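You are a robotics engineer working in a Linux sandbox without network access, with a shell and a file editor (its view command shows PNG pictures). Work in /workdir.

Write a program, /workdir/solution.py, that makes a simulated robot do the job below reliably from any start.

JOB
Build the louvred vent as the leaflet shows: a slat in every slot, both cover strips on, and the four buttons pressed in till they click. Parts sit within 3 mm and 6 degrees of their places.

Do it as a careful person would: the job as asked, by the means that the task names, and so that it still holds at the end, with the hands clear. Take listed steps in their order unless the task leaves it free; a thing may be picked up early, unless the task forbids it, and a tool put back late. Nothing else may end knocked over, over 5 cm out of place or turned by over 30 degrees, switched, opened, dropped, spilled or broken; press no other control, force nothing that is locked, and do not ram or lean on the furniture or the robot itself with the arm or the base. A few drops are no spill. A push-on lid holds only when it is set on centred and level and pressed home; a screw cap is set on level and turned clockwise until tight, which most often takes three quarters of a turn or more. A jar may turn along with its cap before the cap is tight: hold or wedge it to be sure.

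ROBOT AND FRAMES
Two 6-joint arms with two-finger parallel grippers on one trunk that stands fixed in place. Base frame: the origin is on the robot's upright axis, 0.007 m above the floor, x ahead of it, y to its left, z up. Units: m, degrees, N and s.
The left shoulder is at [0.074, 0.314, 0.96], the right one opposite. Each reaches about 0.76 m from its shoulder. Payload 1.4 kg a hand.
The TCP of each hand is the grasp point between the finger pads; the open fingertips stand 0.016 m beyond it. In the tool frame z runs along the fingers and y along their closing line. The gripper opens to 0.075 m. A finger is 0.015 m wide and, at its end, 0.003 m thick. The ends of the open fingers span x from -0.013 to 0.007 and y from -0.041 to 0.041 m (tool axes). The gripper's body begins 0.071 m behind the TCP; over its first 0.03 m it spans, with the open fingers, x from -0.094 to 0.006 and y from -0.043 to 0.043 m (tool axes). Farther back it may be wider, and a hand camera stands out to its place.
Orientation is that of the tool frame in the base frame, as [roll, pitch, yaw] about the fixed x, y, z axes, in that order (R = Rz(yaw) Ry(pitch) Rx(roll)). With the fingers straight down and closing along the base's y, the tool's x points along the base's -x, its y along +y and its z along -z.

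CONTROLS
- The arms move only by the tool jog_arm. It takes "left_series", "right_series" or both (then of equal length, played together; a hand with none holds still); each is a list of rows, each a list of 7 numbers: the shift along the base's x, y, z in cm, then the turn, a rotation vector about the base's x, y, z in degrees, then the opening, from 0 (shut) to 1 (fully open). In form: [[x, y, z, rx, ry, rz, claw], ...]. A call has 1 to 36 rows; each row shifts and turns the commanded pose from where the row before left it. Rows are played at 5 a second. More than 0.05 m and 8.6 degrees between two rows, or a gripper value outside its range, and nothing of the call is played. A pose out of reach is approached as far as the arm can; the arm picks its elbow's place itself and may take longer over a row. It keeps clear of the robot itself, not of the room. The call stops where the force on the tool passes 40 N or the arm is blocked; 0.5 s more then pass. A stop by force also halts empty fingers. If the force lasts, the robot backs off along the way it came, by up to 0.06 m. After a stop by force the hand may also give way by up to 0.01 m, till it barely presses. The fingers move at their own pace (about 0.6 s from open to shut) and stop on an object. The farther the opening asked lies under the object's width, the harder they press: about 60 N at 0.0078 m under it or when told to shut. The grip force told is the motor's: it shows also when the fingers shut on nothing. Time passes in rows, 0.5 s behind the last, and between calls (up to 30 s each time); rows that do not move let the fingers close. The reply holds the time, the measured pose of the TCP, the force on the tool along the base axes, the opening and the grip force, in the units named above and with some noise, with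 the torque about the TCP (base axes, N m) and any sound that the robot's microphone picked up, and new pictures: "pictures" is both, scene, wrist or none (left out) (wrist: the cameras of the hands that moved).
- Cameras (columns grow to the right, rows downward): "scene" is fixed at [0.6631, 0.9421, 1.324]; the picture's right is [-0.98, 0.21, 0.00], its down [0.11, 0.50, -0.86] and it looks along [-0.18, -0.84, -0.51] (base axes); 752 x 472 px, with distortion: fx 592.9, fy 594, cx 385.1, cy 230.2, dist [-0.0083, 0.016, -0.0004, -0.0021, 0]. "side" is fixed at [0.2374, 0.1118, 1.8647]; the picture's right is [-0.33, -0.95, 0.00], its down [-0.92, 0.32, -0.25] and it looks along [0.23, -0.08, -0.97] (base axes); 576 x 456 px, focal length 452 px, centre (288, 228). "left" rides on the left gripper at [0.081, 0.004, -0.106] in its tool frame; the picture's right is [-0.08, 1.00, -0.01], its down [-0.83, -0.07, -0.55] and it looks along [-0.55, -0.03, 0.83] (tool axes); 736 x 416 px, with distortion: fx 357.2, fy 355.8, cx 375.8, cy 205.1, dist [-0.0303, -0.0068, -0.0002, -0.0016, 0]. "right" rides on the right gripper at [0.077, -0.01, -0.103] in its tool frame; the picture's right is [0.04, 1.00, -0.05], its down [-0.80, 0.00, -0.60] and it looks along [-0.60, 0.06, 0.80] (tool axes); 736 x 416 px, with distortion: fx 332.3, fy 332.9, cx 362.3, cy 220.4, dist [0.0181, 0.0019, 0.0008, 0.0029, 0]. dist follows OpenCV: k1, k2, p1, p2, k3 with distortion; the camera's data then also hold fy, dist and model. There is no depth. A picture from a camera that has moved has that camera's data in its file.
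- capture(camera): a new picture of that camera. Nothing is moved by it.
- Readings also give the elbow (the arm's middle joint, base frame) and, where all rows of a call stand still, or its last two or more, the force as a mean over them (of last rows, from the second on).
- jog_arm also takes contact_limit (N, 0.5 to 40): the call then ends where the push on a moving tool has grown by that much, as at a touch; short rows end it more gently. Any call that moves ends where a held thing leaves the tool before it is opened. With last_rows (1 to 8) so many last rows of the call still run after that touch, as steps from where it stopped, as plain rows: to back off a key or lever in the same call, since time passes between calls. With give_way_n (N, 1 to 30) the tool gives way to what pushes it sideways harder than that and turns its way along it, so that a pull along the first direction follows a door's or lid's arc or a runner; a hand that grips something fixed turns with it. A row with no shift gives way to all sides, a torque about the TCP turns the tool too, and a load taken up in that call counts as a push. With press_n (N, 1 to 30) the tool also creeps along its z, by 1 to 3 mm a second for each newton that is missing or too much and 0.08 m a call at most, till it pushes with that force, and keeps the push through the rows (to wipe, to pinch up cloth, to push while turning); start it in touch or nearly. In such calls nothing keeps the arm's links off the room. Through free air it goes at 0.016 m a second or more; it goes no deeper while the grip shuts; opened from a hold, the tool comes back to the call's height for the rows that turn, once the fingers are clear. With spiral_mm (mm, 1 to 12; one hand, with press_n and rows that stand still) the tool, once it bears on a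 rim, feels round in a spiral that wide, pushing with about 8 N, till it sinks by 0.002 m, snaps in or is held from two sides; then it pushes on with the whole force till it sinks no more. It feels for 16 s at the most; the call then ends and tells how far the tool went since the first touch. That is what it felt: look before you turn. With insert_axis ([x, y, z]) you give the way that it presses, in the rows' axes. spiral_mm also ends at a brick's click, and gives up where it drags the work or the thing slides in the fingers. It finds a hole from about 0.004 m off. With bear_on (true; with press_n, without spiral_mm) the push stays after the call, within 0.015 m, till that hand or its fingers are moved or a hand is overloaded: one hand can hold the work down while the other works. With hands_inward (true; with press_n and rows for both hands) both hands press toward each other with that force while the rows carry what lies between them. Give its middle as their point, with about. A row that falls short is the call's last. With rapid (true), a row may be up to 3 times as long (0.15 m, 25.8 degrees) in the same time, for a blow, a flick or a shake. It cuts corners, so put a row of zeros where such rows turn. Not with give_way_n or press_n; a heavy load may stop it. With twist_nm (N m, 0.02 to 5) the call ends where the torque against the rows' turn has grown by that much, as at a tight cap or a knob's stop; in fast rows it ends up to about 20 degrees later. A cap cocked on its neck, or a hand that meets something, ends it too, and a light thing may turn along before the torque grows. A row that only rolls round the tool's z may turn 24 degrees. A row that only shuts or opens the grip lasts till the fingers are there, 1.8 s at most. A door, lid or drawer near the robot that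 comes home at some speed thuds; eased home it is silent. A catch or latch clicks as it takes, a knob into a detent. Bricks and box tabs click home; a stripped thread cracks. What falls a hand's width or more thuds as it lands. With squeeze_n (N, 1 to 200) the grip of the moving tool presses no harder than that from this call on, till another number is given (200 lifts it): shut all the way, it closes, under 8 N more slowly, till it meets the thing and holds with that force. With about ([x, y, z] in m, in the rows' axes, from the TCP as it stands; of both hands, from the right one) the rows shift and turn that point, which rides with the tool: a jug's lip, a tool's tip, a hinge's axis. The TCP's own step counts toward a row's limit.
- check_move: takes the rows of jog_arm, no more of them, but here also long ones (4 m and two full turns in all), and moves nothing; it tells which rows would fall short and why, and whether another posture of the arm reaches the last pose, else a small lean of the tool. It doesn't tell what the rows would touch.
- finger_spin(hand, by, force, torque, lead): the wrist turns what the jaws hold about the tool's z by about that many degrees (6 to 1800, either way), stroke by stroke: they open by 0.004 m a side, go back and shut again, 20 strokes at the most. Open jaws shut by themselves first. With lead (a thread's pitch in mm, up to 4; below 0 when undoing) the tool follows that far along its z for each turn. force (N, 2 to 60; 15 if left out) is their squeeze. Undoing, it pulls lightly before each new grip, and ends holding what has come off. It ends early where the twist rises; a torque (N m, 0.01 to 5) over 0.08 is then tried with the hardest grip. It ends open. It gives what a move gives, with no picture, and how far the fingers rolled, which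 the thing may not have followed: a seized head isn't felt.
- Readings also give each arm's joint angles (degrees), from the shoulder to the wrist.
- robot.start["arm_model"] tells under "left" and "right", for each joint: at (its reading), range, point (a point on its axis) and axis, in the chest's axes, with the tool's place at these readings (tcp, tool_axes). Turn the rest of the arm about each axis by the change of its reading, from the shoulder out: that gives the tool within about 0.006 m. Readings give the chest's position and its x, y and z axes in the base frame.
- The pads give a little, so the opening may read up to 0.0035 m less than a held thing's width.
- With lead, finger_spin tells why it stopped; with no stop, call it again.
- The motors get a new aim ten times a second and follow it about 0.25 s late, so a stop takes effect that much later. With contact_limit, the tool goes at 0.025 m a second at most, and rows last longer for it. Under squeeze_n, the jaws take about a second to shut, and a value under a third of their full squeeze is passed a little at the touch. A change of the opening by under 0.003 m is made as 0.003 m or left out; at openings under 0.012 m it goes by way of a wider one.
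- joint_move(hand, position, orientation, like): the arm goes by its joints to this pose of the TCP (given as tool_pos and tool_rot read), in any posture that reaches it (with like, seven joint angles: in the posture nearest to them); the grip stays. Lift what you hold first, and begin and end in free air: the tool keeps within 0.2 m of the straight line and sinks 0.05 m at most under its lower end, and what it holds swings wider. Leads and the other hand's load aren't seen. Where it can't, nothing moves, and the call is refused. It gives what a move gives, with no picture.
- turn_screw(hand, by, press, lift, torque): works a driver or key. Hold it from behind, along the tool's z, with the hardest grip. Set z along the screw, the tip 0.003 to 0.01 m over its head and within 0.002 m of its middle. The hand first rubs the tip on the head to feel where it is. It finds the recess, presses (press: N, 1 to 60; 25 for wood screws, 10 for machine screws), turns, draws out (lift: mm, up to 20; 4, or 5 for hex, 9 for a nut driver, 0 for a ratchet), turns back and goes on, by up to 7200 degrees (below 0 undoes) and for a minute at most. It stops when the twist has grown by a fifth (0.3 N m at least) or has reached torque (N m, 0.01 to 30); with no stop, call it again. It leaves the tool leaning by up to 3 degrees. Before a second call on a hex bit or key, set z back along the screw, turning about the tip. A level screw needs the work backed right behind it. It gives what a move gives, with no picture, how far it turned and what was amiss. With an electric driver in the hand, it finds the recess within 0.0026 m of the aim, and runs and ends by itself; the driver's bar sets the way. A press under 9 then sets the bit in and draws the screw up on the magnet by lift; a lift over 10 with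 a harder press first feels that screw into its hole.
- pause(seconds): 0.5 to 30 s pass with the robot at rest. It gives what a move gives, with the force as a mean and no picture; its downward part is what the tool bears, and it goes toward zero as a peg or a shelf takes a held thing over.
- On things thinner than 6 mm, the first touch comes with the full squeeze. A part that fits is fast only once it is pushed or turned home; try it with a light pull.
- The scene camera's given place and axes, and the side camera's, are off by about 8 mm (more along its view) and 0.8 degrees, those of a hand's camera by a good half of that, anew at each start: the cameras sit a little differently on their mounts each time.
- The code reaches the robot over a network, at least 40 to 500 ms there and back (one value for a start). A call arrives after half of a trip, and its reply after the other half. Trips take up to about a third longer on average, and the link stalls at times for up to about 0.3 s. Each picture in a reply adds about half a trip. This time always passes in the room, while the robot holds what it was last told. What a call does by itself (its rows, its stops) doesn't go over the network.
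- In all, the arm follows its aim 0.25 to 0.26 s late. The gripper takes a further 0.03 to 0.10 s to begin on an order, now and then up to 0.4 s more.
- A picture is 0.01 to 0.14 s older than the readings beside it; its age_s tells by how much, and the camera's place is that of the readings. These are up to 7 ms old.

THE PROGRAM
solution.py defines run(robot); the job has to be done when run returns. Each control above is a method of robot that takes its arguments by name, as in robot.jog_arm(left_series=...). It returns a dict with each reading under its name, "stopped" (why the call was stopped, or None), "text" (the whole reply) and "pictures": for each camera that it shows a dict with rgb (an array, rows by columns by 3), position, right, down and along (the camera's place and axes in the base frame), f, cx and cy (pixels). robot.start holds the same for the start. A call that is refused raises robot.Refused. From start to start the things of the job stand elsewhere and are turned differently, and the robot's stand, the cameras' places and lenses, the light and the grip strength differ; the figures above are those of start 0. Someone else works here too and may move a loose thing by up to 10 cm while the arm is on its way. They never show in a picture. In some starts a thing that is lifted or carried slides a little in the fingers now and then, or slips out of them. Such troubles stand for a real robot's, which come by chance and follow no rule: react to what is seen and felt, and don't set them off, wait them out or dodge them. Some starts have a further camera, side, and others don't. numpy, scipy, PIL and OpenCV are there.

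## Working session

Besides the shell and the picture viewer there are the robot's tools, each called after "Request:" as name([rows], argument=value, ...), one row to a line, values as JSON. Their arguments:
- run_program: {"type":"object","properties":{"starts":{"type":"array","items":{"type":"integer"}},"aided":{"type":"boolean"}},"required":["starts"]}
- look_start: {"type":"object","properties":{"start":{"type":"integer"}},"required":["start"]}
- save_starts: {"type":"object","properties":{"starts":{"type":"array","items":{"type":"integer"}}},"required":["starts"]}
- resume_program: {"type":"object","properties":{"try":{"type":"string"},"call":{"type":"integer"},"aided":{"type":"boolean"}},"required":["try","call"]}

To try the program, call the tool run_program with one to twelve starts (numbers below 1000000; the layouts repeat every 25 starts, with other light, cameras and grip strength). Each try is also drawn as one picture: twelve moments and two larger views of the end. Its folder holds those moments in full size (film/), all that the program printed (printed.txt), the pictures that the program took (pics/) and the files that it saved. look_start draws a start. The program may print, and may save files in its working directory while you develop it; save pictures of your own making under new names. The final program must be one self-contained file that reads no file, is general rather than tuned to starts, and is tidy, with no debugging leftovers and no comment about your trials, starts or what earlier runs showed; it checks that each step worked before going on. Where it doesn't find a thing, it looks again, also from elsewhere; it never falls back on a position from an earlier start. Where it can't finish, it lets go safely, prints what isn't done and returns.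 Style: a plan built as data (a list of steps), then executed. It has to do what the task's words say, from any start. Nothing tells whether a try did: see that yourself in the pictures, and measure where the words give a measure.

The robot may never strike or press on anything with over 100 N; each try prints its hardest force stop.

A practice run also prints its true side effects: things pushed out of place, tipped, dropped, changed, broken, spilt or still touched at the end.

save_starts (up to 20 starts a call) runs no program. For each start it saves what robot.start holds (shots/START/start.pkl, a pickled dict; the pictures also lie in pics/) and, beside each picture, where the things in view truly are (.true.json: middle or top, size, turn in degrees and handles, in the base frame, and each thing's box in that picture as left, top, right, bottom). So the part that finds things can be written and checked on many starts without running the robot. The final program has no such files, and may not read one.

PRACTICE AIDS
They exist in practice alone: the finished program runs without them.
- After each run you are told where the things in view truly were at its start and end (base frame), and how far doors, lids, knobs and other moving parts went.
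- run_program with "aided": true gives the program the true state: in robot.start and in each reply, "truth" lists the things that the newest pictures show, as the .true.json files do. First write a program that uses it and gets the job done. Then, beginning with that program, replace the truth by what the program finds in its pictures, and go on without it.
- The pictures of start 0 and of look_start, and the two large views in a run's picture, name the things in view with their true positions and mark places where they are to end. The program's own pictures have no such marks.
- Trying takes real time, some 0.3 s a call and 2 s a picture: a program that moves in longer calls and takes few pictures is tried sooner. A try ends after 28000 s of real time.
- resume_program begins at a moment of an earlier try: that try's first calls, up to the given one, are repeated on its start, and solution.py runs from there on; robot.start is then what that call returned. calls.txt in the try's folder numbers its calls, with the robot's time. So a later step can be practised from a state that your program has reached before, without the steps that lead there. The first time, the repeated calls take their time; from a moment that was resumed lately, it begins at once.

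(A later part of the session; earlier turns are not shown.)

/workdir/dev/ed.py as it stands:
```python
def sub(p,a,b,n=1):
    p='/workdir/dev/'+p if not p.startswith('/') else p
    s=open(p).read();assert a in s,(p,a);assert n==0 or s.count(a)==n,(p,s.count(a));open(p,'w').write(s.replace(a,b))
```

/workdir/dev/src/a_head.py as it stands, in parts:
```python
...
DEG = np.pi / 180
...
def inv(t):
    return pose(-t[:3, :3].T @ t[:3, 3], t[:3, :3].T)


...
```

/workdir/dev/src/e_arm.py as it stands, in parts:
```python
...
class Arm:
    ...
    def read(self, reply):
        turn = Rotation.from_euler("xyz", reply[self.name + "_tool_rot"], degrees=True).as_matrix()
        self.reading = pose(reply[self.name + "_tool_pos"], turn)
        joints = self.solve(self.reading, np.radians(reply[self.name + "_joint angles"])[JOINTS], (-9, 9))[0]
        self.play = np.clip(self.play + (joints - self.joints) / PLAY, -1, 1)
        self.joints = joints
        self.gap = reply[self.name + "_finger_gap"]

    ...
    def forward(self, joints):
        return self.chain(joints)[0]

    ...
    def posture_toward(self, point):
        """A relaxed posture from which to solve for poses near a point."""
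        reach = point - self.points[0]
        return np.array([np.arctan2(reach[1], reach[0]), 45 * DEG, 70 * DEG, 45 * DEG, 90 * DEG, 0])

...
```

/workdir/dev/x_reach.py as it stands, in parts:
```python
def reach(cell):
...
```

```bash
cd /workdir && cat dev/hook.py dev/lib.py dev/dry.py dev/ed.py dev/log.sh dev/build.py
```

```text
# ======== DEV HOOK ========
import pickle,os,sys,time,traceback,copy
np.set_printoptions(suppress=True,linewidth=200,precision=2)
def show(t): return np.r_[t[:3]*1000,t[3:]/DEG].round(2)
DEV=dict(n=0,calls=0,t=0,truth=None,log=open('dev.txt','w'))
def dlog(*a): print('[%d %.0fs]'%(DEV['calls'],DEV['t']),*a,file=DEV['log'],flush=True)
def draw(view,bodies,scale=1.0,gamma=.75):
    im=cv2.resize((255*np.clip(view.image/230,0,1)**gamma).astype('u1'),None,fx=scale,fy=scale,interpolation=cv2.INTER_CUBIC)
    e=Edges(view,bodies,3)
    if e.count:
        w=e.compare(bodies,1.0)[0]
        for p,x,o in zip(e.pixels,w,e.owner):
            cv2.circle(im,tuple(np.rint(((p+.5)*scale-.5)*8).astype(int)),6,((0,255,0) if o<2 else (0,255,255)) if x>.4 else (255,0,255),-1,cv2.LINE_AA,3)
    return im
class Spy:
    def __init__(s,r): s.r=r;s.start=r.start;s.Refused=r.Refused
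    def __getattr__(s,k):
        f=getattr(s.r,k)
        def g(**a):
            try: r=f(**a)
            except s.Refused as e: dlog('REFUSED',k,e);raise
            DEV['calls']+=1;DEV['t']=r.get('time_s',DEV['t'])
            if r.get('truth'): DEV['truth']=r['truth']
            extra=[l for l in r['text'].split('\n') if not l.startswith(('left_','right_','chest','time','left joints','right joints','truth'))]
            if extra and k!='capture': dlog(k,extra)
            return r
        return g
def seat_index(p): return None if p.seat is None else [i for i,x in enumerate(p.kind.seats) if x is p.seat][0]
def state_of(cell):
    return dict(hands=[{k:(cell.parts.index(v) if k=='part' and v else v.__dict__ if k=='palette' else v) for k,v in h.__dict__.items()} for h in cell.hands],
      cal={k:v for k,v in cell.calibration.__dict__.items() if k not in('hands','sightings')},
      sight=[(cell.hands.index(s[0]),)+s[1:] for s in cell.calibration.sightings],
      parts=[{k:(seat_index(p) if k=='seat' else v) for k,v in p.__dict__.items() if k not in('shape','kind')} for p in cell.parts],
      fixtures=[b.place for b in cell.fixtures],
      rest={k:v for k,v in cell.__dict__.items() if k not in('robot','hands','left','right','calibration','fixtures','parts')},calls=DEV['calls'])
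def restore(cell,s):
    s=copy.deepcopy(s)
    for h,d in zip(cell.hands,s['hands']):
        pal=d.get('palette');h.__dict__.update({k:v for k,v in d.items() if k!='palette'});h.palette.__dict__.update(pal or {});h.part=None if d['part'] is None else cell.parts[d['part']]
    cell.calibration.__dict__.update(s['cal']);cell.calibration.sightings=[(cell.hands[x[0]],)+x[1:] for x in s['sight']]
    for p,d in zip(cell.parts,s['parts']): p.__dict__.update(d);p.seat=None if d.get('seat') is None else p.kind.seats[d['seat']]
    for b,pl in zip(cell.fixtures,s.get('fixtures',[])): b.place=pl
    cell.__dict__.update(s['rest'])
_measure=Cell.measure
_best_fit=best_fit
def best_fit(*a,**k):
    DEV['fit']=_best_fit(*a,**k);return DEV['fit']
def measure(self,views,part=None,doubt=None,*a,**k):
    os.makedirs('o',exist_ok=True)
    before=[v.place for v in views];b=part and part.place
    DEV['n']+=1;n=DEV['n']
    if SAVE: pickle.dump(dict(state=state_of(self),views=[dict(hand=v.hand.name,picture=v.picture) for v in views],doubts={self.parts.index(part):doubt} if part else {}),open('o/%03d.pkl'%n,'wb'))
    r=_measure(self,views,part,doubt,*a,**k);fit=DEV['fit']
    for v,c0 in zip(views,before):
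        c,s=fit.support(None,v);dlog(' look',n,v.hand.name,c,round(s,2),show(offset(v.place,c0)))
        cv2.imwrite('o/%03d%s.jpg'%(n,v.hand.name[0]),draw(v,fit.bodies)[...,::-1],[1,88])
    if part and part in fit.free: dlog('   ',part.kind.name,[(fit.support(part,v)[0],round(float(fit.support(part,v)[1]),2)) for v in views],'moved',show(offset(inv(b)@part.place,np.eye(4))),'sd',show(np.sqrt(np.diag(fit.uncertainty(part))))[:3])
    compare_truth(self)
    return r
def true_jig(tr):
    sl=[t for t in tr if 'slat' in t['name']];bt=[t for t in tr if 'button' in t['name']]
    if len(sl)<7 or len(bt)<4: return None
    a=np.mean([t['centre'] for t in sl],0);b=np.mean([t['centre'] for t in bt],0)
    yaw=np.arctan2(-(a-b)[0],(a-b)[1])-np.arctan2(-10,630.5)
    return pose(a-rot(Z*yaw)@[0,.2782,.0268],rot(Z*yaw))
def compare_truth(cell):
    tr=DEV['truth'];DEV['truth']=None
    if not tr: return
    if DEV.get('J') is None: DEV['J']=true_jig(cell.robot.start.get('truth') or [])
    if DEV['J'] is None and not any(p.seat is not None for p in cell.parts): DEV['J']=true_jig(tr)
    if DEV['J'] is None: return
    J=inv(DEV['J']);told=DEV.setdefault('told',set())
    for t in tr:
        kind=[k for k in('slat','strip','button') if k in t['name']]
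        if 'frame' in t['name']: c=carry(J,t['centre'])-[0,0,.0245];d=[np.linalg.norm(c)*3];kind=['frame']
        elif not kind: continue
        else: c=carry(J,t['centre']);d=[np.linalg.norm(carry(p.place,[0,0,-.0035 if kind[0]=='button' else 0])-c) for p in cell.parts if p.kind.name==kind[0] and p.known]
        key=(kind[0],*t['centre'])
        if d and min(d)>.006 and key not in told: told.add(key);dlog('    TRUTH',kind[0],(c*1000).round(),'yaw',t.get('yaw'),'tilt',t.get('tilt'),'off',round(min(d)*1000))
Cell.measure=measure
_vinit=View.__init__
def vinit(self,picture,*a,**k): _vinit(self,picture,*a,**k);self.picture=picture
View.__init__=vinit
_lead=Cell.lead
def lead(self,hand,*stages,**k):
    q0=hand.joints;r=_lead(self,hand,*stages,**k);g=stages[-1][0] if isinstance(stages[-1],tuple) else stages[-1]
    pickle.dump(dict(h=hand.name,by=sys._getframe(1).f_code.co_name,q0=q0,q=hand.joints,aim=hand.aim,goal=self.joints_for(hand,g,hand.joints),n=len(stages),part=hand.part and hand.part.kind.name,t=DEV['t']),open('leads.pkl','ab'))
    dlog(' lead',hand.name[0],sys._getframe(1).f_code.co_name,'err',show(offset(self.tool(hand),g)).round(1),'gap',round(hand.gap*1000,1));return r
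Cell.lead=lead
_grip=Cell.grip
def grip_(self,hand,part,*a,**k):
    r=_grip(self,hand,part,*a,**k);dlog(' grip',hand.name,r,round(hand.gap*1000,1));return r
Cell.grip=grip_
SAVE=True
def run(robot):
    cfg=eval(open('/workdir/dev/cfg.txt').read());robot=Spy(robot);plan=list(PLAN);t0=time.process_time()
    if 'arm_model' not in robot.start or cfg.get('resume'):
        now=robot.start;robot.start=pickle.load(open(cfg['resume']+'/start.pkl','rb'))
        cell=Cell(robot);s=pickle.load(open(cfg['resume']+'/'+cfg.get('ck','cp%d'%cfg['step'])+'.pkl','rb'));restore(cell,s);DEV['calls']=s['calls']
        cell.take_in(now);first=cfg['step']
    else: cell=Cell(robot);first=0
    pickle.dump(robot.start,open('start.pkl','wb'))
    if cfg.get('extra'): exec(open('/workdir/dev/'+cfg['extra']).read(),globals());plan=list(PLAN)
    def wrap(i,step):
        def f(cell,*a):
            if not os.path.exists('cp%d.pkl'%i): pickle.dump(state_of(cell),open('cp%d.pkl'%i,'wb'))
            DEV['k']=DEV.get('k',0)+1;pickle.dump(state_of(cell),open('ck%d.pkl'%DEV['k'],'wb'))
            dlog('STEP',i,step.name,'ck',DEV['k'])
            try: return step.action(cell,*a)
            except Exception as e: dlog('TROUBLE',repr(e));raise
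        return step._replace(action=f)
    plan=[wrap(i,x) for i,x in enumerate(plan)]
    plan=[x for i,x in enumerate(plan) if i<cfg.get('until',99) and (i>=first or x.seat is not None and not cfg.get('skip'))]
    try: left=carry_out(cell,plan);print('LEFT',[x.name for x in left]);dlog('LEFT',[x.name for x in left])
    finally:
        pickle.dump(state_of(cell),open('cp_end.pkl','wb'));dlog('END cpu',time.process_time()-t0)
import sys,pickle,glob,json,time,os
sys.path.insert(0,'/workdir/dev')
import build
open('/tmp/sol_%d.py'%os.getpid(),'w').write(build.text())
exec(compile(build.text(),'/tmp/sol_%d.py'%os.getpid(),'exec'))
from mont import mont
from PIL import Image
np.set_printoptions(suppress=True,linewidth=200,precision=2)
def tool_of(r,h): return pose(r[h+'_tool_pos'],Rotation.from_euler('xyz',r[h+'_tool_rot'],degrees=True).as_matrix())
def show(t): return np.r_[t[:3]*1000,t[3:]/DEG].round(2)
def draw(view,bodies,scale=1.5,screens=True,dots=True,gamma=.75):
    im=cv2.resize((255*np.clip(view.image/230,0,1)**gamma).astype('u1'),None,fx=scale,fy=scale,interpolation=cv2.INTER_CUBIC)
    if screens and view.screens:
        g=np.stack(np.meshgrid(np.arange(0,view.size[0],5),np.arange(0,view.size[1],5)),-1).reshape(-1,2)
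        m=view.trace([],view.rays(g))[1]
        for p in g[m==ROBOT]: im[int(p[1]*scale),int(p[0]*scale)]=(0,200,255)
    e=Edges(view,bodies,3)
    if e.count and dots:
        w=e.compare(bodies,1.0)[0]
        for p,x in zip(e.pixels,w):
            cv2.circle(im,tuple(np.rint(((p+.5)*scale-.5)*8).astype(int)),7,(0,255,0) if x>.4 else (255,0,255),-1,cv2.LINE_AA,3)
    return im
def things_of(st):
    tr=[t for f in sorted(glob.glob(f'/workdir/shots/{st}/pics/*.true.json')) for t in json.load(open(f))['things']]
    return list({(t['name'],tuple(t['centre'])):t for t in tr}.values())
def jig_from(tr):
    sl=[t for t in tr if 'slat' in t['name']];bt=[t for t in tr if 'button' in t['name']]
    if len(sl)<7 or len(bt)<4: return None
    a=np.mean([t['centre'] for t in sl],0);b=np.mean([t['centre'] for t in bt],0)
    yaw=np.arctan2(-(a-b)[0],(a-b)[1])-np.arctan2(-10,630.5)
    return pose(a-rot(Z*yaw)@[0,.2782,.0268],rot(Z*yaw))
_h=open('/workdir/dev/hook.py').read()
import copy
exec(_h[_h.index('def seat_index'):_h.index('_measure=')])
class FakeRobot:
    class Refused(Exception): pass
    def __init__(s,start): s.start=start
_cells={}
def cell_at(run,name):
    """cell restored from a checkpoint ('cp8') or a look ('o/013'); returns cell, views, doubts"""
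    if run not in _cells: _cells[run]=Cell(FakeRobot(pickle.load(open(f'/workdir/runs/{run}/start.pkl','rb'))))
    cell=_cells[run];d=pickle.load(open(f'/workdir/runs/{run}/{name}.pkl','rb'))
    restore(cell,d.get('state',d));views=[]
    for v in d.get('views',[]):
        cell.robot.capture=lambda camera:dict(pictures={camera:v['picture']})
        views.append(cell.view(getattr(cell,v['hand'])))
    return cell,views,{cell.parts[i]:c for i,c in d.get('doubts',{}).items()}
def records(path):
    f=open(path,'rb');out=[]
    while True:
        try: out.append(pickle.load(f))
        except EOFError: return out
def upgrade(run,name):
    """old-format state (runs <= 018): rebuild the calibration from /tmp/wide_*.pkl"""
    cell=Cell(FakeRobot(pickle.load(open(f'/workdir/runs/{run}/start.pkl','rb'))));d=pickle.load(open(f'/workdir/runs/{run}/{name}.pkl','rb'));s=d.get('state',d)
    for o in pickle.load(open(f'/tmp/wide_{run}.pkl','rb')):
        if o['s']>.57: h=getattr(cell,o['h']);h.joints,h.play=o['q'],o['play'];cell.calibration.add(h,o['seen'],o['cov'])
    for h,x in zip(cell.hands,s['hands']): x['errors']=h.errors;x['told']=h.forward(x['aim']);x['adrift']=True
    s['cal']={k:v for k,v in cell.calibration.__dict__.items() if k not in('hands','sightings')};s['sight']=[(cell.hands.index(x[0]),)+x[1:] for x in cell.calibration.sightings]
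    pickle.dump(d,open(f'/workdir/runs/{run}/{name}.pkl','wb'))
# kinematic dry run: python3 dev/dry.py first last
exec(open('/workdir/dev/lib.py').read())
class Bot(FakeRobot): pass
_mounts={}
class Dry(Cell):
    def __init__(s,st,seed=0,verbose=False):
        S=pickle.load(open(f'/workdir/shots/{st}/start.pkl','rb'));s.rng=rng=np.random.default_rng(seed*100+st)
        Hand.find_mount=lambda self,picture:inv(self.reading)@camera_pose(picture)
        Cell.__init__(s,Bot(S));tr=things_of(st);J=jig_from(tr);s.verbose=verbose
        s.calibration.jig=pose(rng.normal(0,.006,3))@J;s.calibration.sightings=[(h,) for h in s.hands]
        for h in s.hands: h.errors[0]+=rng.normal(0,1,6)*np.array([1,1,1,2.5,2,4])*DEG;h.adrift=False
        s.truth={}
        for p,t in zip(s.parts[7:9],[t for t in tr if 'strip' in t['name']]):
            s.truth[p]=inv(J)@pose(t['centre'],rot(Z*(t['yaw']-90)*DEG));s.truth[p][2,3]=.0127
        s.time=0;s.worst=(1,'');s.notes=[]
    def send(s,hand,rows):
        t=hand.forward(hand.told if hasattr(hand,'told') else hand.joints);q=hand.joints;by=sys._getframe(1).f_code.co_name
        s.time+=len(rows)*.2+.8
        for r in rows:
            assert np.linalg.norm(r[:3])<5 and np.linalg.norm(r[3:6])<8.6 and 0<=r[6]<=1,r
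        if by=='travel':
            obst=s.obstacles(hand)
            for i,r in enumerate(rows):
                t=nudge(t,np.array(r[:6])*np.repeat([.01,DEG],3));q=hand.solve(t,q,(-9,9))[0]
                if i%2==0:
                    c=clearance(s.moving(hand,s.calibration.tool(hand,q)),obst)
                    if c<s.worst[0]: s.worst=(c,s.where+' '+sys._getframe(2).f_code.co_name)
        hand.told=hand.aim;hand.joints=getattr(s,'goal',None) if by=='lead' else hand.aim.copy()
        hand.reading=hand.forward(hand.joints)
        if not hand.part: hand.gap=hand.claw*FULL_GAP
        else: hand.part.place=s.tool(hand)@hand.grip
    def lead(s,hand,*stages,**k):
        q=hand.joints
        for g in stages:
            g=g[0] if isinstance(g,tuple) else g;q,miss=s.calibration.joints_for(hand,g,.5*DEG,q)
            if miss>5e-4: s.notes.append('%s %s miss %.1f'%(s.where,sys._getframe(1).f_code.co_name,miss*1000))
        s.goal=q;Cell.lead(s,hand,*stages,**k)
        if isinstance(stages[-1],tuple) and stages[-1][1][2]<-7: s.clicks+=1
    def anchor(s,hand): pass
    def grip(s,hand,part):
        grip=inv(s.tool(hand))@part.place;hand.gap=hand.width=part.kind.size[np.abs(grip[1,:3]).argmax()];hand.claw=0.
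        hand.part,hand.grip=part,between_pads(nudge(grip,s.rng.normal(0,1,6)*[.0015,0,.0015,0,.02,0]));return True
    def look(s,hand): return type('V',(),{})()
    def sight(s,hands,part,doubt): return True
def recognise(cell,part,views): part.place=cell.truth[part];part.known=True
def dry_run(cell,plan=None):
    def wrap(st):
        def f(cell,*a): cell.where=st.name;return st.action(cell,*a)
        return st._replace(action=f)
    return carry_out(cell,[wrap(x) for x in plan or PLAN])
_lay=laying
def laying(cell,hand,strip,grasp,seat,margin):
    r=_lay(cell,hand,strip,grasp,seat,margin)
    if r and hand.part and seat[0,3]>0: cell.tilt=(hand.name[0],r[0],round(grasp[1,3]*1000),round(np.degrees(np.arcsin(grasp[1,2]))))
    return r
if __name__=='__main__':
    for st in range(int(sys.argv[1]),int(sys.argv[2])+1):
        t0=time.time();c=Dry(st,int(sys.argv[3]) if len(sys.argv)>3 else 0);left=dry_run(c)
        print(st,'LEFT' if left else 'ok',[x.name for x in left][:1],'sim %.0f cpu %.0f'%(c.time,time.time()-t0),'worst %.0f %s'%(c.worst[0]*1000,c.worst[1]),getattr(c,'tilt',None),c.notes[:3],flush=True)
def sub(p,a,b,n=1):
    p='/workdir/dev/'+p if not p.startswith('/') else p
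    s=open(p).read();assert a in s,(p,a);assert n==0 or s.count(a)==n,(p,s.count(a));open(p,'w').write(s.replace(a,b))
#!/bin/bash
# log.sh run from to : part of dev.txt
sed -n "/$2/,/${3:-END}/p" /workdir/runs/$1/dev.txt | grep -v "${4:-zzzz}" | sed 's/  */ /g; s/\[ /[/g; s/ \]/]/g' | cut -c1-150
import glob,sys
def text(extra=None):
    t=''.join(open(f).read() for f in sorted(glob.glob('/workdir/dev/src/*.py')))
    if extra:
        for e in extra: t+='\n'+open(e).read()
    return t
if __name__=='__main__':
    open('/workdir/solution.py','w').write(text(sys.argv[1:]))
```

```bash
cd /workdir && cat dev/src/d_vision.py dev/src/d_wsearch.py
```

```text
# ---------------------------------------------------------------- pictures

BOLD_REACH = 22     # a wider search heeds only the outlines of frame and board


# Usual look of each material: log brightness, log red/green, log green/blue.
LOOKS = np.array([[0.5, 0.2, 0.2], [0.0, 0.2, 0.08], [0.28, 0.55, 0.08], [0.28, 0.52, 0.1], [0.77, 0.16, 0.2],
                  [0.85, 0.26, 0.24], [0.85, 0.19, 0.28], [-0.6, 0.4, 0.08], [0.0, 0.1, 0.05], [-0.4, 0.05, -0.05]])
SCATTER = np.array([0.5, 0.11, 0.12])


def looks_of(rgb):
    r, g, b = np.moveaxis(np.asarray(rgb, np.float32) + 6, -1, 0)
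    return np.stack([np.log(r + g + b), np.log(r / g), np.log(g / b)], axis=-1)


def camera_pose(picture):
    return pose(picture["position"], squared([picture["right"], picture["down"], picture["along"]]))


class Palette:
    """How the materials look to one camera; it learns that from the views that were fitted."""

    def __init__(self):
        self.looks, self.doubt = LOOKS.copy(), np.zeros_like(LOOKS)
        self.doubt[[NOTHING, ROBOT]] = 0.25, 0.15, 0.15
        self.doubt[[RED, COVER, BEECH, TABLE, HOLE]] = 0.0, 0.03, 0.1
        self.samples = {material: [] for material in (RED, COVER, PALE, BEECH, TABLE)}

    def learn(self, view, bodies):
        pixels = view.grid(5).reshape(-1, 2)
        _, material, normal, _ = view.trace(bodies, view.rays(pixels))
        looks, material = looks_of(view.colours(pixels)), material * (normal[:, 2] > 0.5)
        if np.sum(material == BOARD) < 200:
            return
        board = np.median(looks[material == BOARD], axis=0)
        for each, samples in self.samples.items():
            if np.sum(material == each) > 20:
                samples.append(np.median(looks[material == each], axis=0) - board)
                self.looks[each], self.doubt[each] = LOOKS[BOARD] + np.median(samples, axis=0), 0.0


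class View:
    """A picture, the place of its camera, and the robot's parts that hide some of it."""

    def __init__(self, picture, palette, place, covariance=None, screens=()):
        self.palette = palette
        self.image = cv2.GaussianBlur(picture["rgb"].astype(np.float32), (0, 0), 0.6)
        self.focal = np.array([picture["f"], picture.get("fy", picture["f"])])
        self.centre = np.array([picture["cx"], picture["cy"]]) - PIXEL_CENTRE
        self.dist = np.array(picture.get("dist", np.zeros(5)), float)
        self.size = np.array(self.image.shape[1::-1])
        self.place, self.covariance = place, covariance
        self.screens = list(screens)

    def project(self, points):
        """Pixels of points; those behind or far beside the camera land outside."""
        local = (np.asarray(points) - self.place[:3, 3]) @ self.place[:3, :3]
        x, y = np.moveaxis(np.clip(local[..., :2] / np.maximum(local[..., 2:], 1e-4), -1.5, 1.5), -1, 0)
        k1, k2, p1, p2, k3 = self.dist
        r = np.minimum(x * x + y * y, 2.0)
        gain = 1 + r * (k1 + r * (k2 + r * k3))
        bent = np.stack([x * gain + 2 * p1 * x * y + p2 * (r + 2 * x * x),
                         y * gain + p1 * (r + 2 * y * y) + 2 * p2 * x * y], axis=-1)
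        return np.where(local[..., 2:] > 0.01, bent * self.focal + self.centre, -1e3)

    def rays(self, pixels):
        flat = (np.asarray(pixels, float).reshape(-1, 1, 2) - self.centre) / self.focal
        flat = cv2.undistortPoints(flat, np.eye(3), self.dist)[:, 0]
        return unit(np.c_[flat, np.ones(len(flat))]) @ self.place[:3, :3].T

    def inside(self, pixels, margin=3):
        return np.all((pixels >= margin) & (pixels <= self.size - 1 - margin), axis=-1)

    def colours(self, pixels):
        grid = np.asarray(pixels, np.float32)
        flat = grid.reshape(len(grid), -1, 2)
        seen = cv2.remap(self.image, flat, None, cv2.INTER_LINEAR, borderMode=cv2.BORDER_REPLICATE)
        return seen.reshape(grid.shape[:-1] + (3,))

    def trace(self, bodies, rays):
        screens = [Body(s.shape, self.place @ s.place) for s in self.screens]
        return cast(list(bodies) + screens, self.place[:3, 3], rays)

    def grid(self, step):
        return np.stack(np.meshgrid(*(np.arange(0, n, step) + (step - 1) / 2 for n in self.size)), axis=-1)

    def expected(self, bodies, step=4):
        """Pictures of the material that each pixel should show, and of its distance."""
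        grid = self.grid(step)
        depth, material, _, _ = self.trace(bodies, self.rays(grid))
        return [np.kron(v.reshape(grid.shape[:2]), np.ones((step, step), int))[:self.size[1], :self.size[0]]
                for v in (material, depth)]


class Edges:
    """The models' edges that a view should show, and the steps of colour found across them."""

    def __init__(self, view, bodies, reach):
        self.view, self.reach = view, reach
        eye = view.place[:3, 3]
        parts = [self.facing(view, body, index) for index, body in enumerate(bodies)]
        local, points, across, owner = (np.concatenate(p) for p in zip(*parts))
        self.count = len(points)
        if not self.count:
            return
        pixels = view.project(points)
        probes = np.concatenate([pixels + across * s for s in (-1.0, 1.0, -3.0, 3.0)])
        rays = np.concatenate([unit(points - eye), view.rays(probes)])
        depth, material, normal, _ = (a.reshape((5, len(points)) + a.shape[1:])
                                      for a in view.trace(bodies, rays))
        distance = np.linalg.norm(points - eye, axis=1)
        clear = (depth[0] > distance - 0.5 * MM) & np.all((material != ROBOT) | (depth > distance), axis=0)
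        differs = (material[1] != material[2]) | (np.sum(normal[1] * normal[2], axis=1) < 0.75)
        plain = (material[1] == material[3]) & (material[2] == material[4])
        keep = clear & differs & plain
        if reach > BOLD_REACH:
            keep &= (material[1] != material[2]) & ~np.isin(material[1:3], (PALE, BEECH, HOLE)).any(axis=0)
        self.local, self.owner, self.across = local[keep], owner[keep], across[keep]
        self.pixels, self.materials = pixels[keep], material[1:3, keep]
        self.count = int(keep.sum())
        if self.count:
            self.search()

    @staticmethod
    def facing(view, body, index):
        shape = body.shape
        sight = carry(inv(body.place), view.place[:3, 3]) - shape.points
        a, b = np.sum(sight * shape.side_a, axis=1) > 0, np.sum(sight * shape.side_b, axis=1) > 0
        front = np.flatnonzero(np.where(shape.soft, a != b, a | b))
        pixels = view.project(carry(body.place, shape.points[front]))
        step = view.project(carry(body.place, (shape.points + shape.steps)[front])) - pixels
        length = np.linalg.norm(step, axis=1)
        keep = view.inside(pixels, 5) & (front * 0.618034 % 1 < length / 4) & (length < 100)
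        local = shape.points[front[keep]]
        across = step[keep, ::-1] * [-1, 1] / length[keep, None]
        return local, carry(body.place, local), across, np.full(len(local), index)

    def search(self):
        """Scores every offset across each edge by how well its step of colour fits."""
        steps = np.arange(-self.reach - 3, self.reach + 4)
        line = self.pixels[:, None] + steps[:, None] * self.across[:, None]
        along = 1.3 * self.across[:, None, ::-1] * [1, -1]
        profile = sum(self.view.colours(line + along * t) for t in (-1, 0, 1)) / 3
        slope = np.linalg.norm(profile[:, 2:] - profile[:, :-2], axis=2)[:, 1:-1]
        before, here, after = slope[:, :-2], slope[:, 1:-1], slope[:, 2:]
        one, other = (profile[:, :-6] + profile[:, 1:-5]) / 2, (profile[:, 6:] + profile[:, 5:-1]) / 2
        change = looks_of(other) - looks_of(one)
        palette, alike = self.view.palette, self.materials[0] == self.materials[1]
        wanted = np.diff(palette.looks[self.materials], axis=0)[0][:, None]
        doubt = (palette.doubt[self.materials].sum(axis=0) + np.outer(alike, [0.5, 0, 0]))[:, None]
        misfit = (change - wanted) / (SCATTER + 0.25 * np.abs(wanted) + doubt)
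        contrast = here / (0.05 * (one + other).mean(axis=2) + 4)
        score = np.exp(-0.5 * np.sum(misfit ** 2, axis=2)) * contrast ** 2 / (1 + contrast ** 2)
        score *= (here >= before) & (here > after) & self.view.inside(line[:, 3:-3], 1)
        score *= np.where(alike, 0.6, 1.0)[:, None]
        fine = 0.5 * (before - after) / np.minimum(before - 2 * here + after, -1e-6)
        best = np.argsort(-score, axis=1)[:, :5]
        self.profile = score
        self.scores = np.take_along_axis(score, best, axis=1)
        self.offsets = np.take_along_axis(steps[3:-3] + np.clip(fine, -0.5, 0.5), best, axis=1)

    def compare(self, bodies, sigma):
        """Weights, pixel errors, and the pixel motion for a shift of each edge point."""
        view = self.view
        points = np.empty_like(self.local)
        for index, body in enumerate(bodies):
            mine = self.owner == index
            points[mine] = carry(body.place, self.local[mine])
        moved = np.sum((view.project(points) - self.pixels) * self.across, axis=1)
        errors = self.offsets - moved[:, None]
        belief = self.scores * np.exp(-0.5 * (errors / sigma) ** 2)
        total = belief.sum(axis=1)
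        error = np.sum(belief * errors, axis=1) / (total + 1e-9)
        local = (points - view.place[:3, 3]) @ view.place[:3, :3]
        side = self.across * view.focal / local[:, 2:]
        motion = np.c_[side, -np.sum(side * local[:, :2], axis=1) / local[:, 2]] @ view.place[:3, :3].T
        return total / (total + 0.12), error, points, motion


class Fit:
    """Moves the views and bodies that have a covariance until the edges agree."""

    def __init__(self, views, bodies, reaches=(10, 5, 3), priors=None):
        self.views, self.bodies = views, bodies
        self.free = [v for v in views + bodies if v.covariance is not None]
        self.priors = priors or [v.place for v in self.free]
        for reach in reaches:
            self.edges = [e for e in (Edges(view, bodies, reach) for view in views) if e.count]
            for sigma in np.geomspace(reach * 0.5, max(0.7, reach * 0.15), 7):
                self.step(sigma)

    def step(self, sigma):
        size = 6 * len(self.free)
        normal, pull = np.zeros((size, size)), np.zeros(size)
        for edges in self.edges:
            weight, error, points, motion = edges.compare(self.bodies, sigma)
            rows = np.zeros((edges.count, size))
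            for i, item in enumerate(self.free):
                sign = -1.0 if item is edges.view else (
                    (edges.owner == self.bodies.index(item))[:, None] if item in self.bodies else 0.0)
                rows[:, 6 * i:6 * i + 6] = sign * np.c_[motion, np.cross(points - item.place[:3, 3], motion)]
            weight = weight / (1.5 + 0.4 * sigma) ** 2
            normal += rows.T @ (rows * weight[:, None])
            pull += rows.T @ (weight * error)
        self.information = normal.copy()
        for i, (item, prior) in enumerate(zip(self.free, self.priors)):
            part = slice(6 * i, 6 * i + 6)
            firmness = np.linalg.inv(item.covariance)
            normal[part, part] += firmness
            pull[part] += firmness @ offset(prior, item.place)
        self.covariance = np.linalg.inv(normal)
        for item, twist in zip(self.free, (self.covariance @ pull).reshape(-1, 6)):
            item.place = nudge(item.place, twist)

    def uncertainty(self, item):
        i = 6 * self.free.index(item)
        return self.covariance[i:i + 6, i:i + 6]

    def support(self, body=None, view=None):
        """How many edge points should show, and the share of them that was found."""
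        found = [np.zeros(0)]
        for edges in self.edges:
            if view in (None, edges.view):
                weight = edges.compare(self.bodies, 1.0)[0]
                found.append(weight if body is None else weight[edges.owner == self.bodies.index(body)])
        found = np.concatenate(found)
        return len(found), found.sum() / max(1, len(found))


def best_fit(views, bodies, reaches, tries, plenty=1.0):
    """The best of fits begun from scattered guesses; it stops early at a support of plenty."""
    free = [item for item in views + bodies if item.covariance is not None]
    priors = [item.place for item in free]
    chance, best = np.random.default_rng(0), None
    for attempt in range(tries):
        for item, prior in zip(free, priors):
            item.place = nudge(prior, chance.multivariate_normal(np.zeros(6), item.covariance) * (attempt > 0))
        fit = Fit(views, bodies, reaches, priors)
        merit = np.mean([fit.support(item if item in bodies else None, item if item in views else None)[1]
                         for item in [b for b in bodies if b in free] or views])
        if best is None or merit > best[0]:
            best = merit, fit, [item.place for item in free]
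        if merit >= plenty:
            break
    for item, place in zip(free, best[2]):
        item.place = place
    return best[1]


def sample(view, image, points, places):
    """An image's values at the points, for each of many places of them; NaN outside it."""
    world = np.einsum("pij,nj->pni", places[:, :3, :3], points) + places[:, None, :3, 3]
    pixels = view.project(world).astype(np.float32)
    return cv2.remap(image, pixels, None, cv2.INTER_NEAREST, borderValue=(np.nan,) * 4)


def level_places(xs, ys, z, yaws):
    return np.array([pose((x, y, z), turn) for turn in (rot(Z * yaw * DEG) for yaw in yaws) for x in xs for y in ys])


def guess_jig(view):
    """Likely places of the jig: a red frame on a dark board on a light table."""
    def ring(x, y, z, count):
        s = np.linspace(-1, 1, count)
        return [(a * x, b * y, z) for t in s for a, b in ((t, -1), (t, 1), (-1, t), (1, t))]

    frame = ring(84, 128, FRAME_TOP, 12)
    board = [(x, y, 0) for x in (-150, -125, 130) for y in np.linspace(-140, 380, 12)] + ring(20, 50, 0, 3)
    table = [(x - 10, y, z) for x, y, z in ring(182, 422, -10, 10)]
    wanted = np.repeat(LOOKS[[RED, BOARD, TABLE], :2], [len(frame), len(board), len(table)], axis=0)
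    image = looks_of(cv2.GaussianBlur(view.image, (0, 0), 2))[..., :2].copy()
    image[view.expected([])[0] == ROBOT] = np.nan
    places = level_places(np.arange(0.42, 0.7, 0.012), np.arange(-0.3, 0.3, 0.012), 0.75, np.arange(-24, 25, 3))
    seen = sample(view, image, np.array(frame + board + table) * MM, places)
    shown = np.isfinite(seen)
    count = shown.sum(axis=1, keepdims=True) + 1e-6
    a, b = (np.where(shown, v - np.where(shown, v, 0).sum(axis=1, keepdims=True) / count, 0) for v in (seen, wanted))
    match = (a * b).sum(axis=1) / np.sqrt((a * a).sum(axis=1) * (b * b).sum(axis=1) + 1e-6)
    marks = np.c_[places[:, :3, 3], 0.1 * places[:, :3, 0]]
    return places[best_apart(marks, match @ [0.4, 0.6] * count[:, 0, 0] ** 0.3, 5, 0.018)]


# ---------------------------------------------------------------- searching for loose parts

VOXEL = 4 * MM
SEARCHED = np.array([[-0.24, -0.5, -0.008], [0.24, 0.5, 0.08]])
TINTS = np.array([NOTHING, BOARD, RED, RED, PALE, PALE, PALE, BOARD, NOTHING, NOTHING])


def tints_seen(view, expected):
    """Each pixel's tint: dark board, red wood or light wood."""
    looks, palette = looks_of(cv2.GaussianBlur(view.image, (0, 0), 1.0)), view.palette
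    board = expected == BOARD
    if board.any():
        looks = looks - np.median(looks[board], axis=0) + LOOKS[BOARD]
    materials = [BOARD, RED, COVER, PALE, BEECH, TABLE]
    misfits = [np.sum(((looks - palette.looks[m]) / (SCATTER * (0.7, 1, 1) + palette.doubt[m])) ** 2, axis=-1)
               for m in materials]
    return TINTS[materials][np.argmin(misfits, axis=0)]


def evidence(view, bodies, tint, points):
    """For each point: above zero if the view shows the tint there unexpectedly, below if another."""
    expected, depth = view.expected(bodies)
    explained = cv2.dilate(np.isin(TINTS[expected], (tint, NOTHING)).astype(np.uint8), np.ones((5, 5))) > 0
    votes = np.where(tints_seen(view, expected) == tint, np.where(explained, 0.1, 1.0), -1.5)
    pixels = view.project(points)
    shown = np.flatnonzero(view.inside(pixels))
    columns, rows = np.rint(pixels[shown]).astype(int).T
    result = np.zeros(len(points))
    result[shown] = votes[rows, columns] * (np.linalg.norm(points[shown] - view.place[:3, 3], axis=1) < depth[rows, columns])
    return result


def guess_places(views, bodies, kind, count=4):
    """Places where a part could rest on the known bodies and explain what the views show, best first."""
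    axes = [np.arange(low, high, VOXEL) for low, high in SEARCHED.T]
    grid = np.stack(np.meshgrid(*axes, indexing="ij"), axis=-1)
    field = sum(evidence(view, bodies, kind.tint, grid.reshape(-1, 3)) for view in views).reshape(grid.shape[:3])
    sky = Z * 8.0
    rays = unit(grid[:, :, 0].reshape(-1, 3) - sky)
    ground = np.maximum(8.0 + cast(bodies, sky, rays)[0] * rays[:, 2], TABLE_TOP * MM).reshape(grid.shape[:2])

    def rest(trials):
        """Lowers each trial (x, y, yaw, pitch, roll) until it touches; gives scores, heights and rotations."""
        turns = Rotation.from_euler("ZYX", trials[:, 2:]).as_matrix() @ kind.lying
        beads = np.einsum("pij,nj->pni", turns, kind.beads[:, :3]) + np.c_[trials[:, :2], np.zeros(len(trials))][:, None]
        i, j = (np.clip(np.rint((beads[..., n] - axes[n][0]) / VOXEL).astype(int), 0, len(axes[n]) - 1) for n in (0, 1))
        heights = (ground[i, j] + kind.beads[:, 3] - beads[..., 2]).max(axis=1)
        k = np.clip(np.rint((beads[..., 2] + heights[:, None] - axes[2][0]) / VOXEL).astype(int), 0, len(axes[2]) - 1)
        return field[i, j, k].mean(axis=1) - 25 * (heights - ground[i, j].mean(axis=1)), heights, turns

    chance = np.random.default_rng(0)
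    low = (grid[..., 2] > ground[..., None]) & (grid[..., 2] < ground[..., None] + 0.035)
    appeal = np.maximum(field * low, 0).max(axis=2).ravel() ** 2 + 1e-9
    seeds = grid[:, :, 0, :2].reshape(-1, 2)[chance.choice(len(appeal), 20000, p=appeal / appeal.sum())]
    trials = np.c_[seeds, chance.uniform(-np.pi, np.pi, len(seeds)),
                   chance.normal(0, kind.tilts, (len(seeds), 2)) * (chance.random((len(seeds), 2)) < 0.4)]
    for size in (1.0, 0.7, 0.5, 0.3, 0.2, 0.1):
        trials = trials[best_apart(trials[:, :2], rest(trials)[0], 12, 0.03, 25)]
        jitter = chance.normal(0, 1, (12, len(trials), 5)) * (chance.random((12, len(trials), 5)) < 0.5)
        trials = np.r_[trials, (trials + jitter * size * [0.012, 0.012, 0.12, *kind.tilts / 2]).reshape(-1, 5)]
    scores, heights, turns = rest(trials)
    return [(scores[i], pose((*trials[i, :2], heights[i]), turns[i])) for i in best_apart(trials[:, :2], scores, count, 0.015)]


def best_apart(marks, scores, count, apart, each=1):
    """Indices of the best few in each of the best neighbourhoods."""
    left, chosen = np.argsort(-scores), []
    while len(left) and count:
        near = np.linalg.norm(marks[left] - marks[left[0]], axis=1) < apart
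        chosen, left, count = chosen + list(left[near][:each]), left[~near], count - 1
    return chosen
```

```bash
cd /workdir && echo "dict()" > dev/cfg.txt && python3 - <<'E'
exec(open('dev/ed.py').read())
sub('src/e_arm.py','''        return np.array([np.arctan2(reach[1], reach[0]), 45 * DEG''','''        return np.array([np.arctan2(reach[1], reach[0]) * self.axes[0, 2], 45 * DEG''')
sub('dry.py',"t=hand.forward(hand.told if hasattr(hand,'told') else hand.joints)","t=hand.forward(hand.last if hasattr(hand,'last') else hand.joints)")
sub('dry.py',"hand.told=hand.aim;","hand.last=hand.aim;")
sub('dry.py',"h.errors[0]+=rng.normal(0,1,6)*np.array([1,1,1,2.5,2,4])*DEG;","h.errors=rng.multivariate_normal(h.usual,np.linalg.inv(h.firmness));")
E
time python3 dev/dry.py 0 3; ls runs | tail -20
```

```text
0 ok [] sim 658 cpu 71 worst -7 slat 7 insert_slat ('l', 7, -96, 39) []
1 ok [] sim 645 cpu 60 worst 5 button 2 enter_button ('r', 28, -38, 38) []
2 ok [] sim 622 cpu 47 worst 4 button 3 enter_button ('r', 12, -39, 39) []
3 ok [] sim 642 cpu 56 worst 3 button 3 enter_button ('r', 28, -67, 33) []
008_start5
009_start5
010_start5
011_start5
012_start5
013_start5
014_start0
014_start10
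014_start2
014_start7
015_start0
015_start1
015_start3
015_start4
016_start4
017_start4
018_start4
019_start1
019_start3
019_start4
real	3m54.495s
user	3m42.830s
sys	0m0.210s
```

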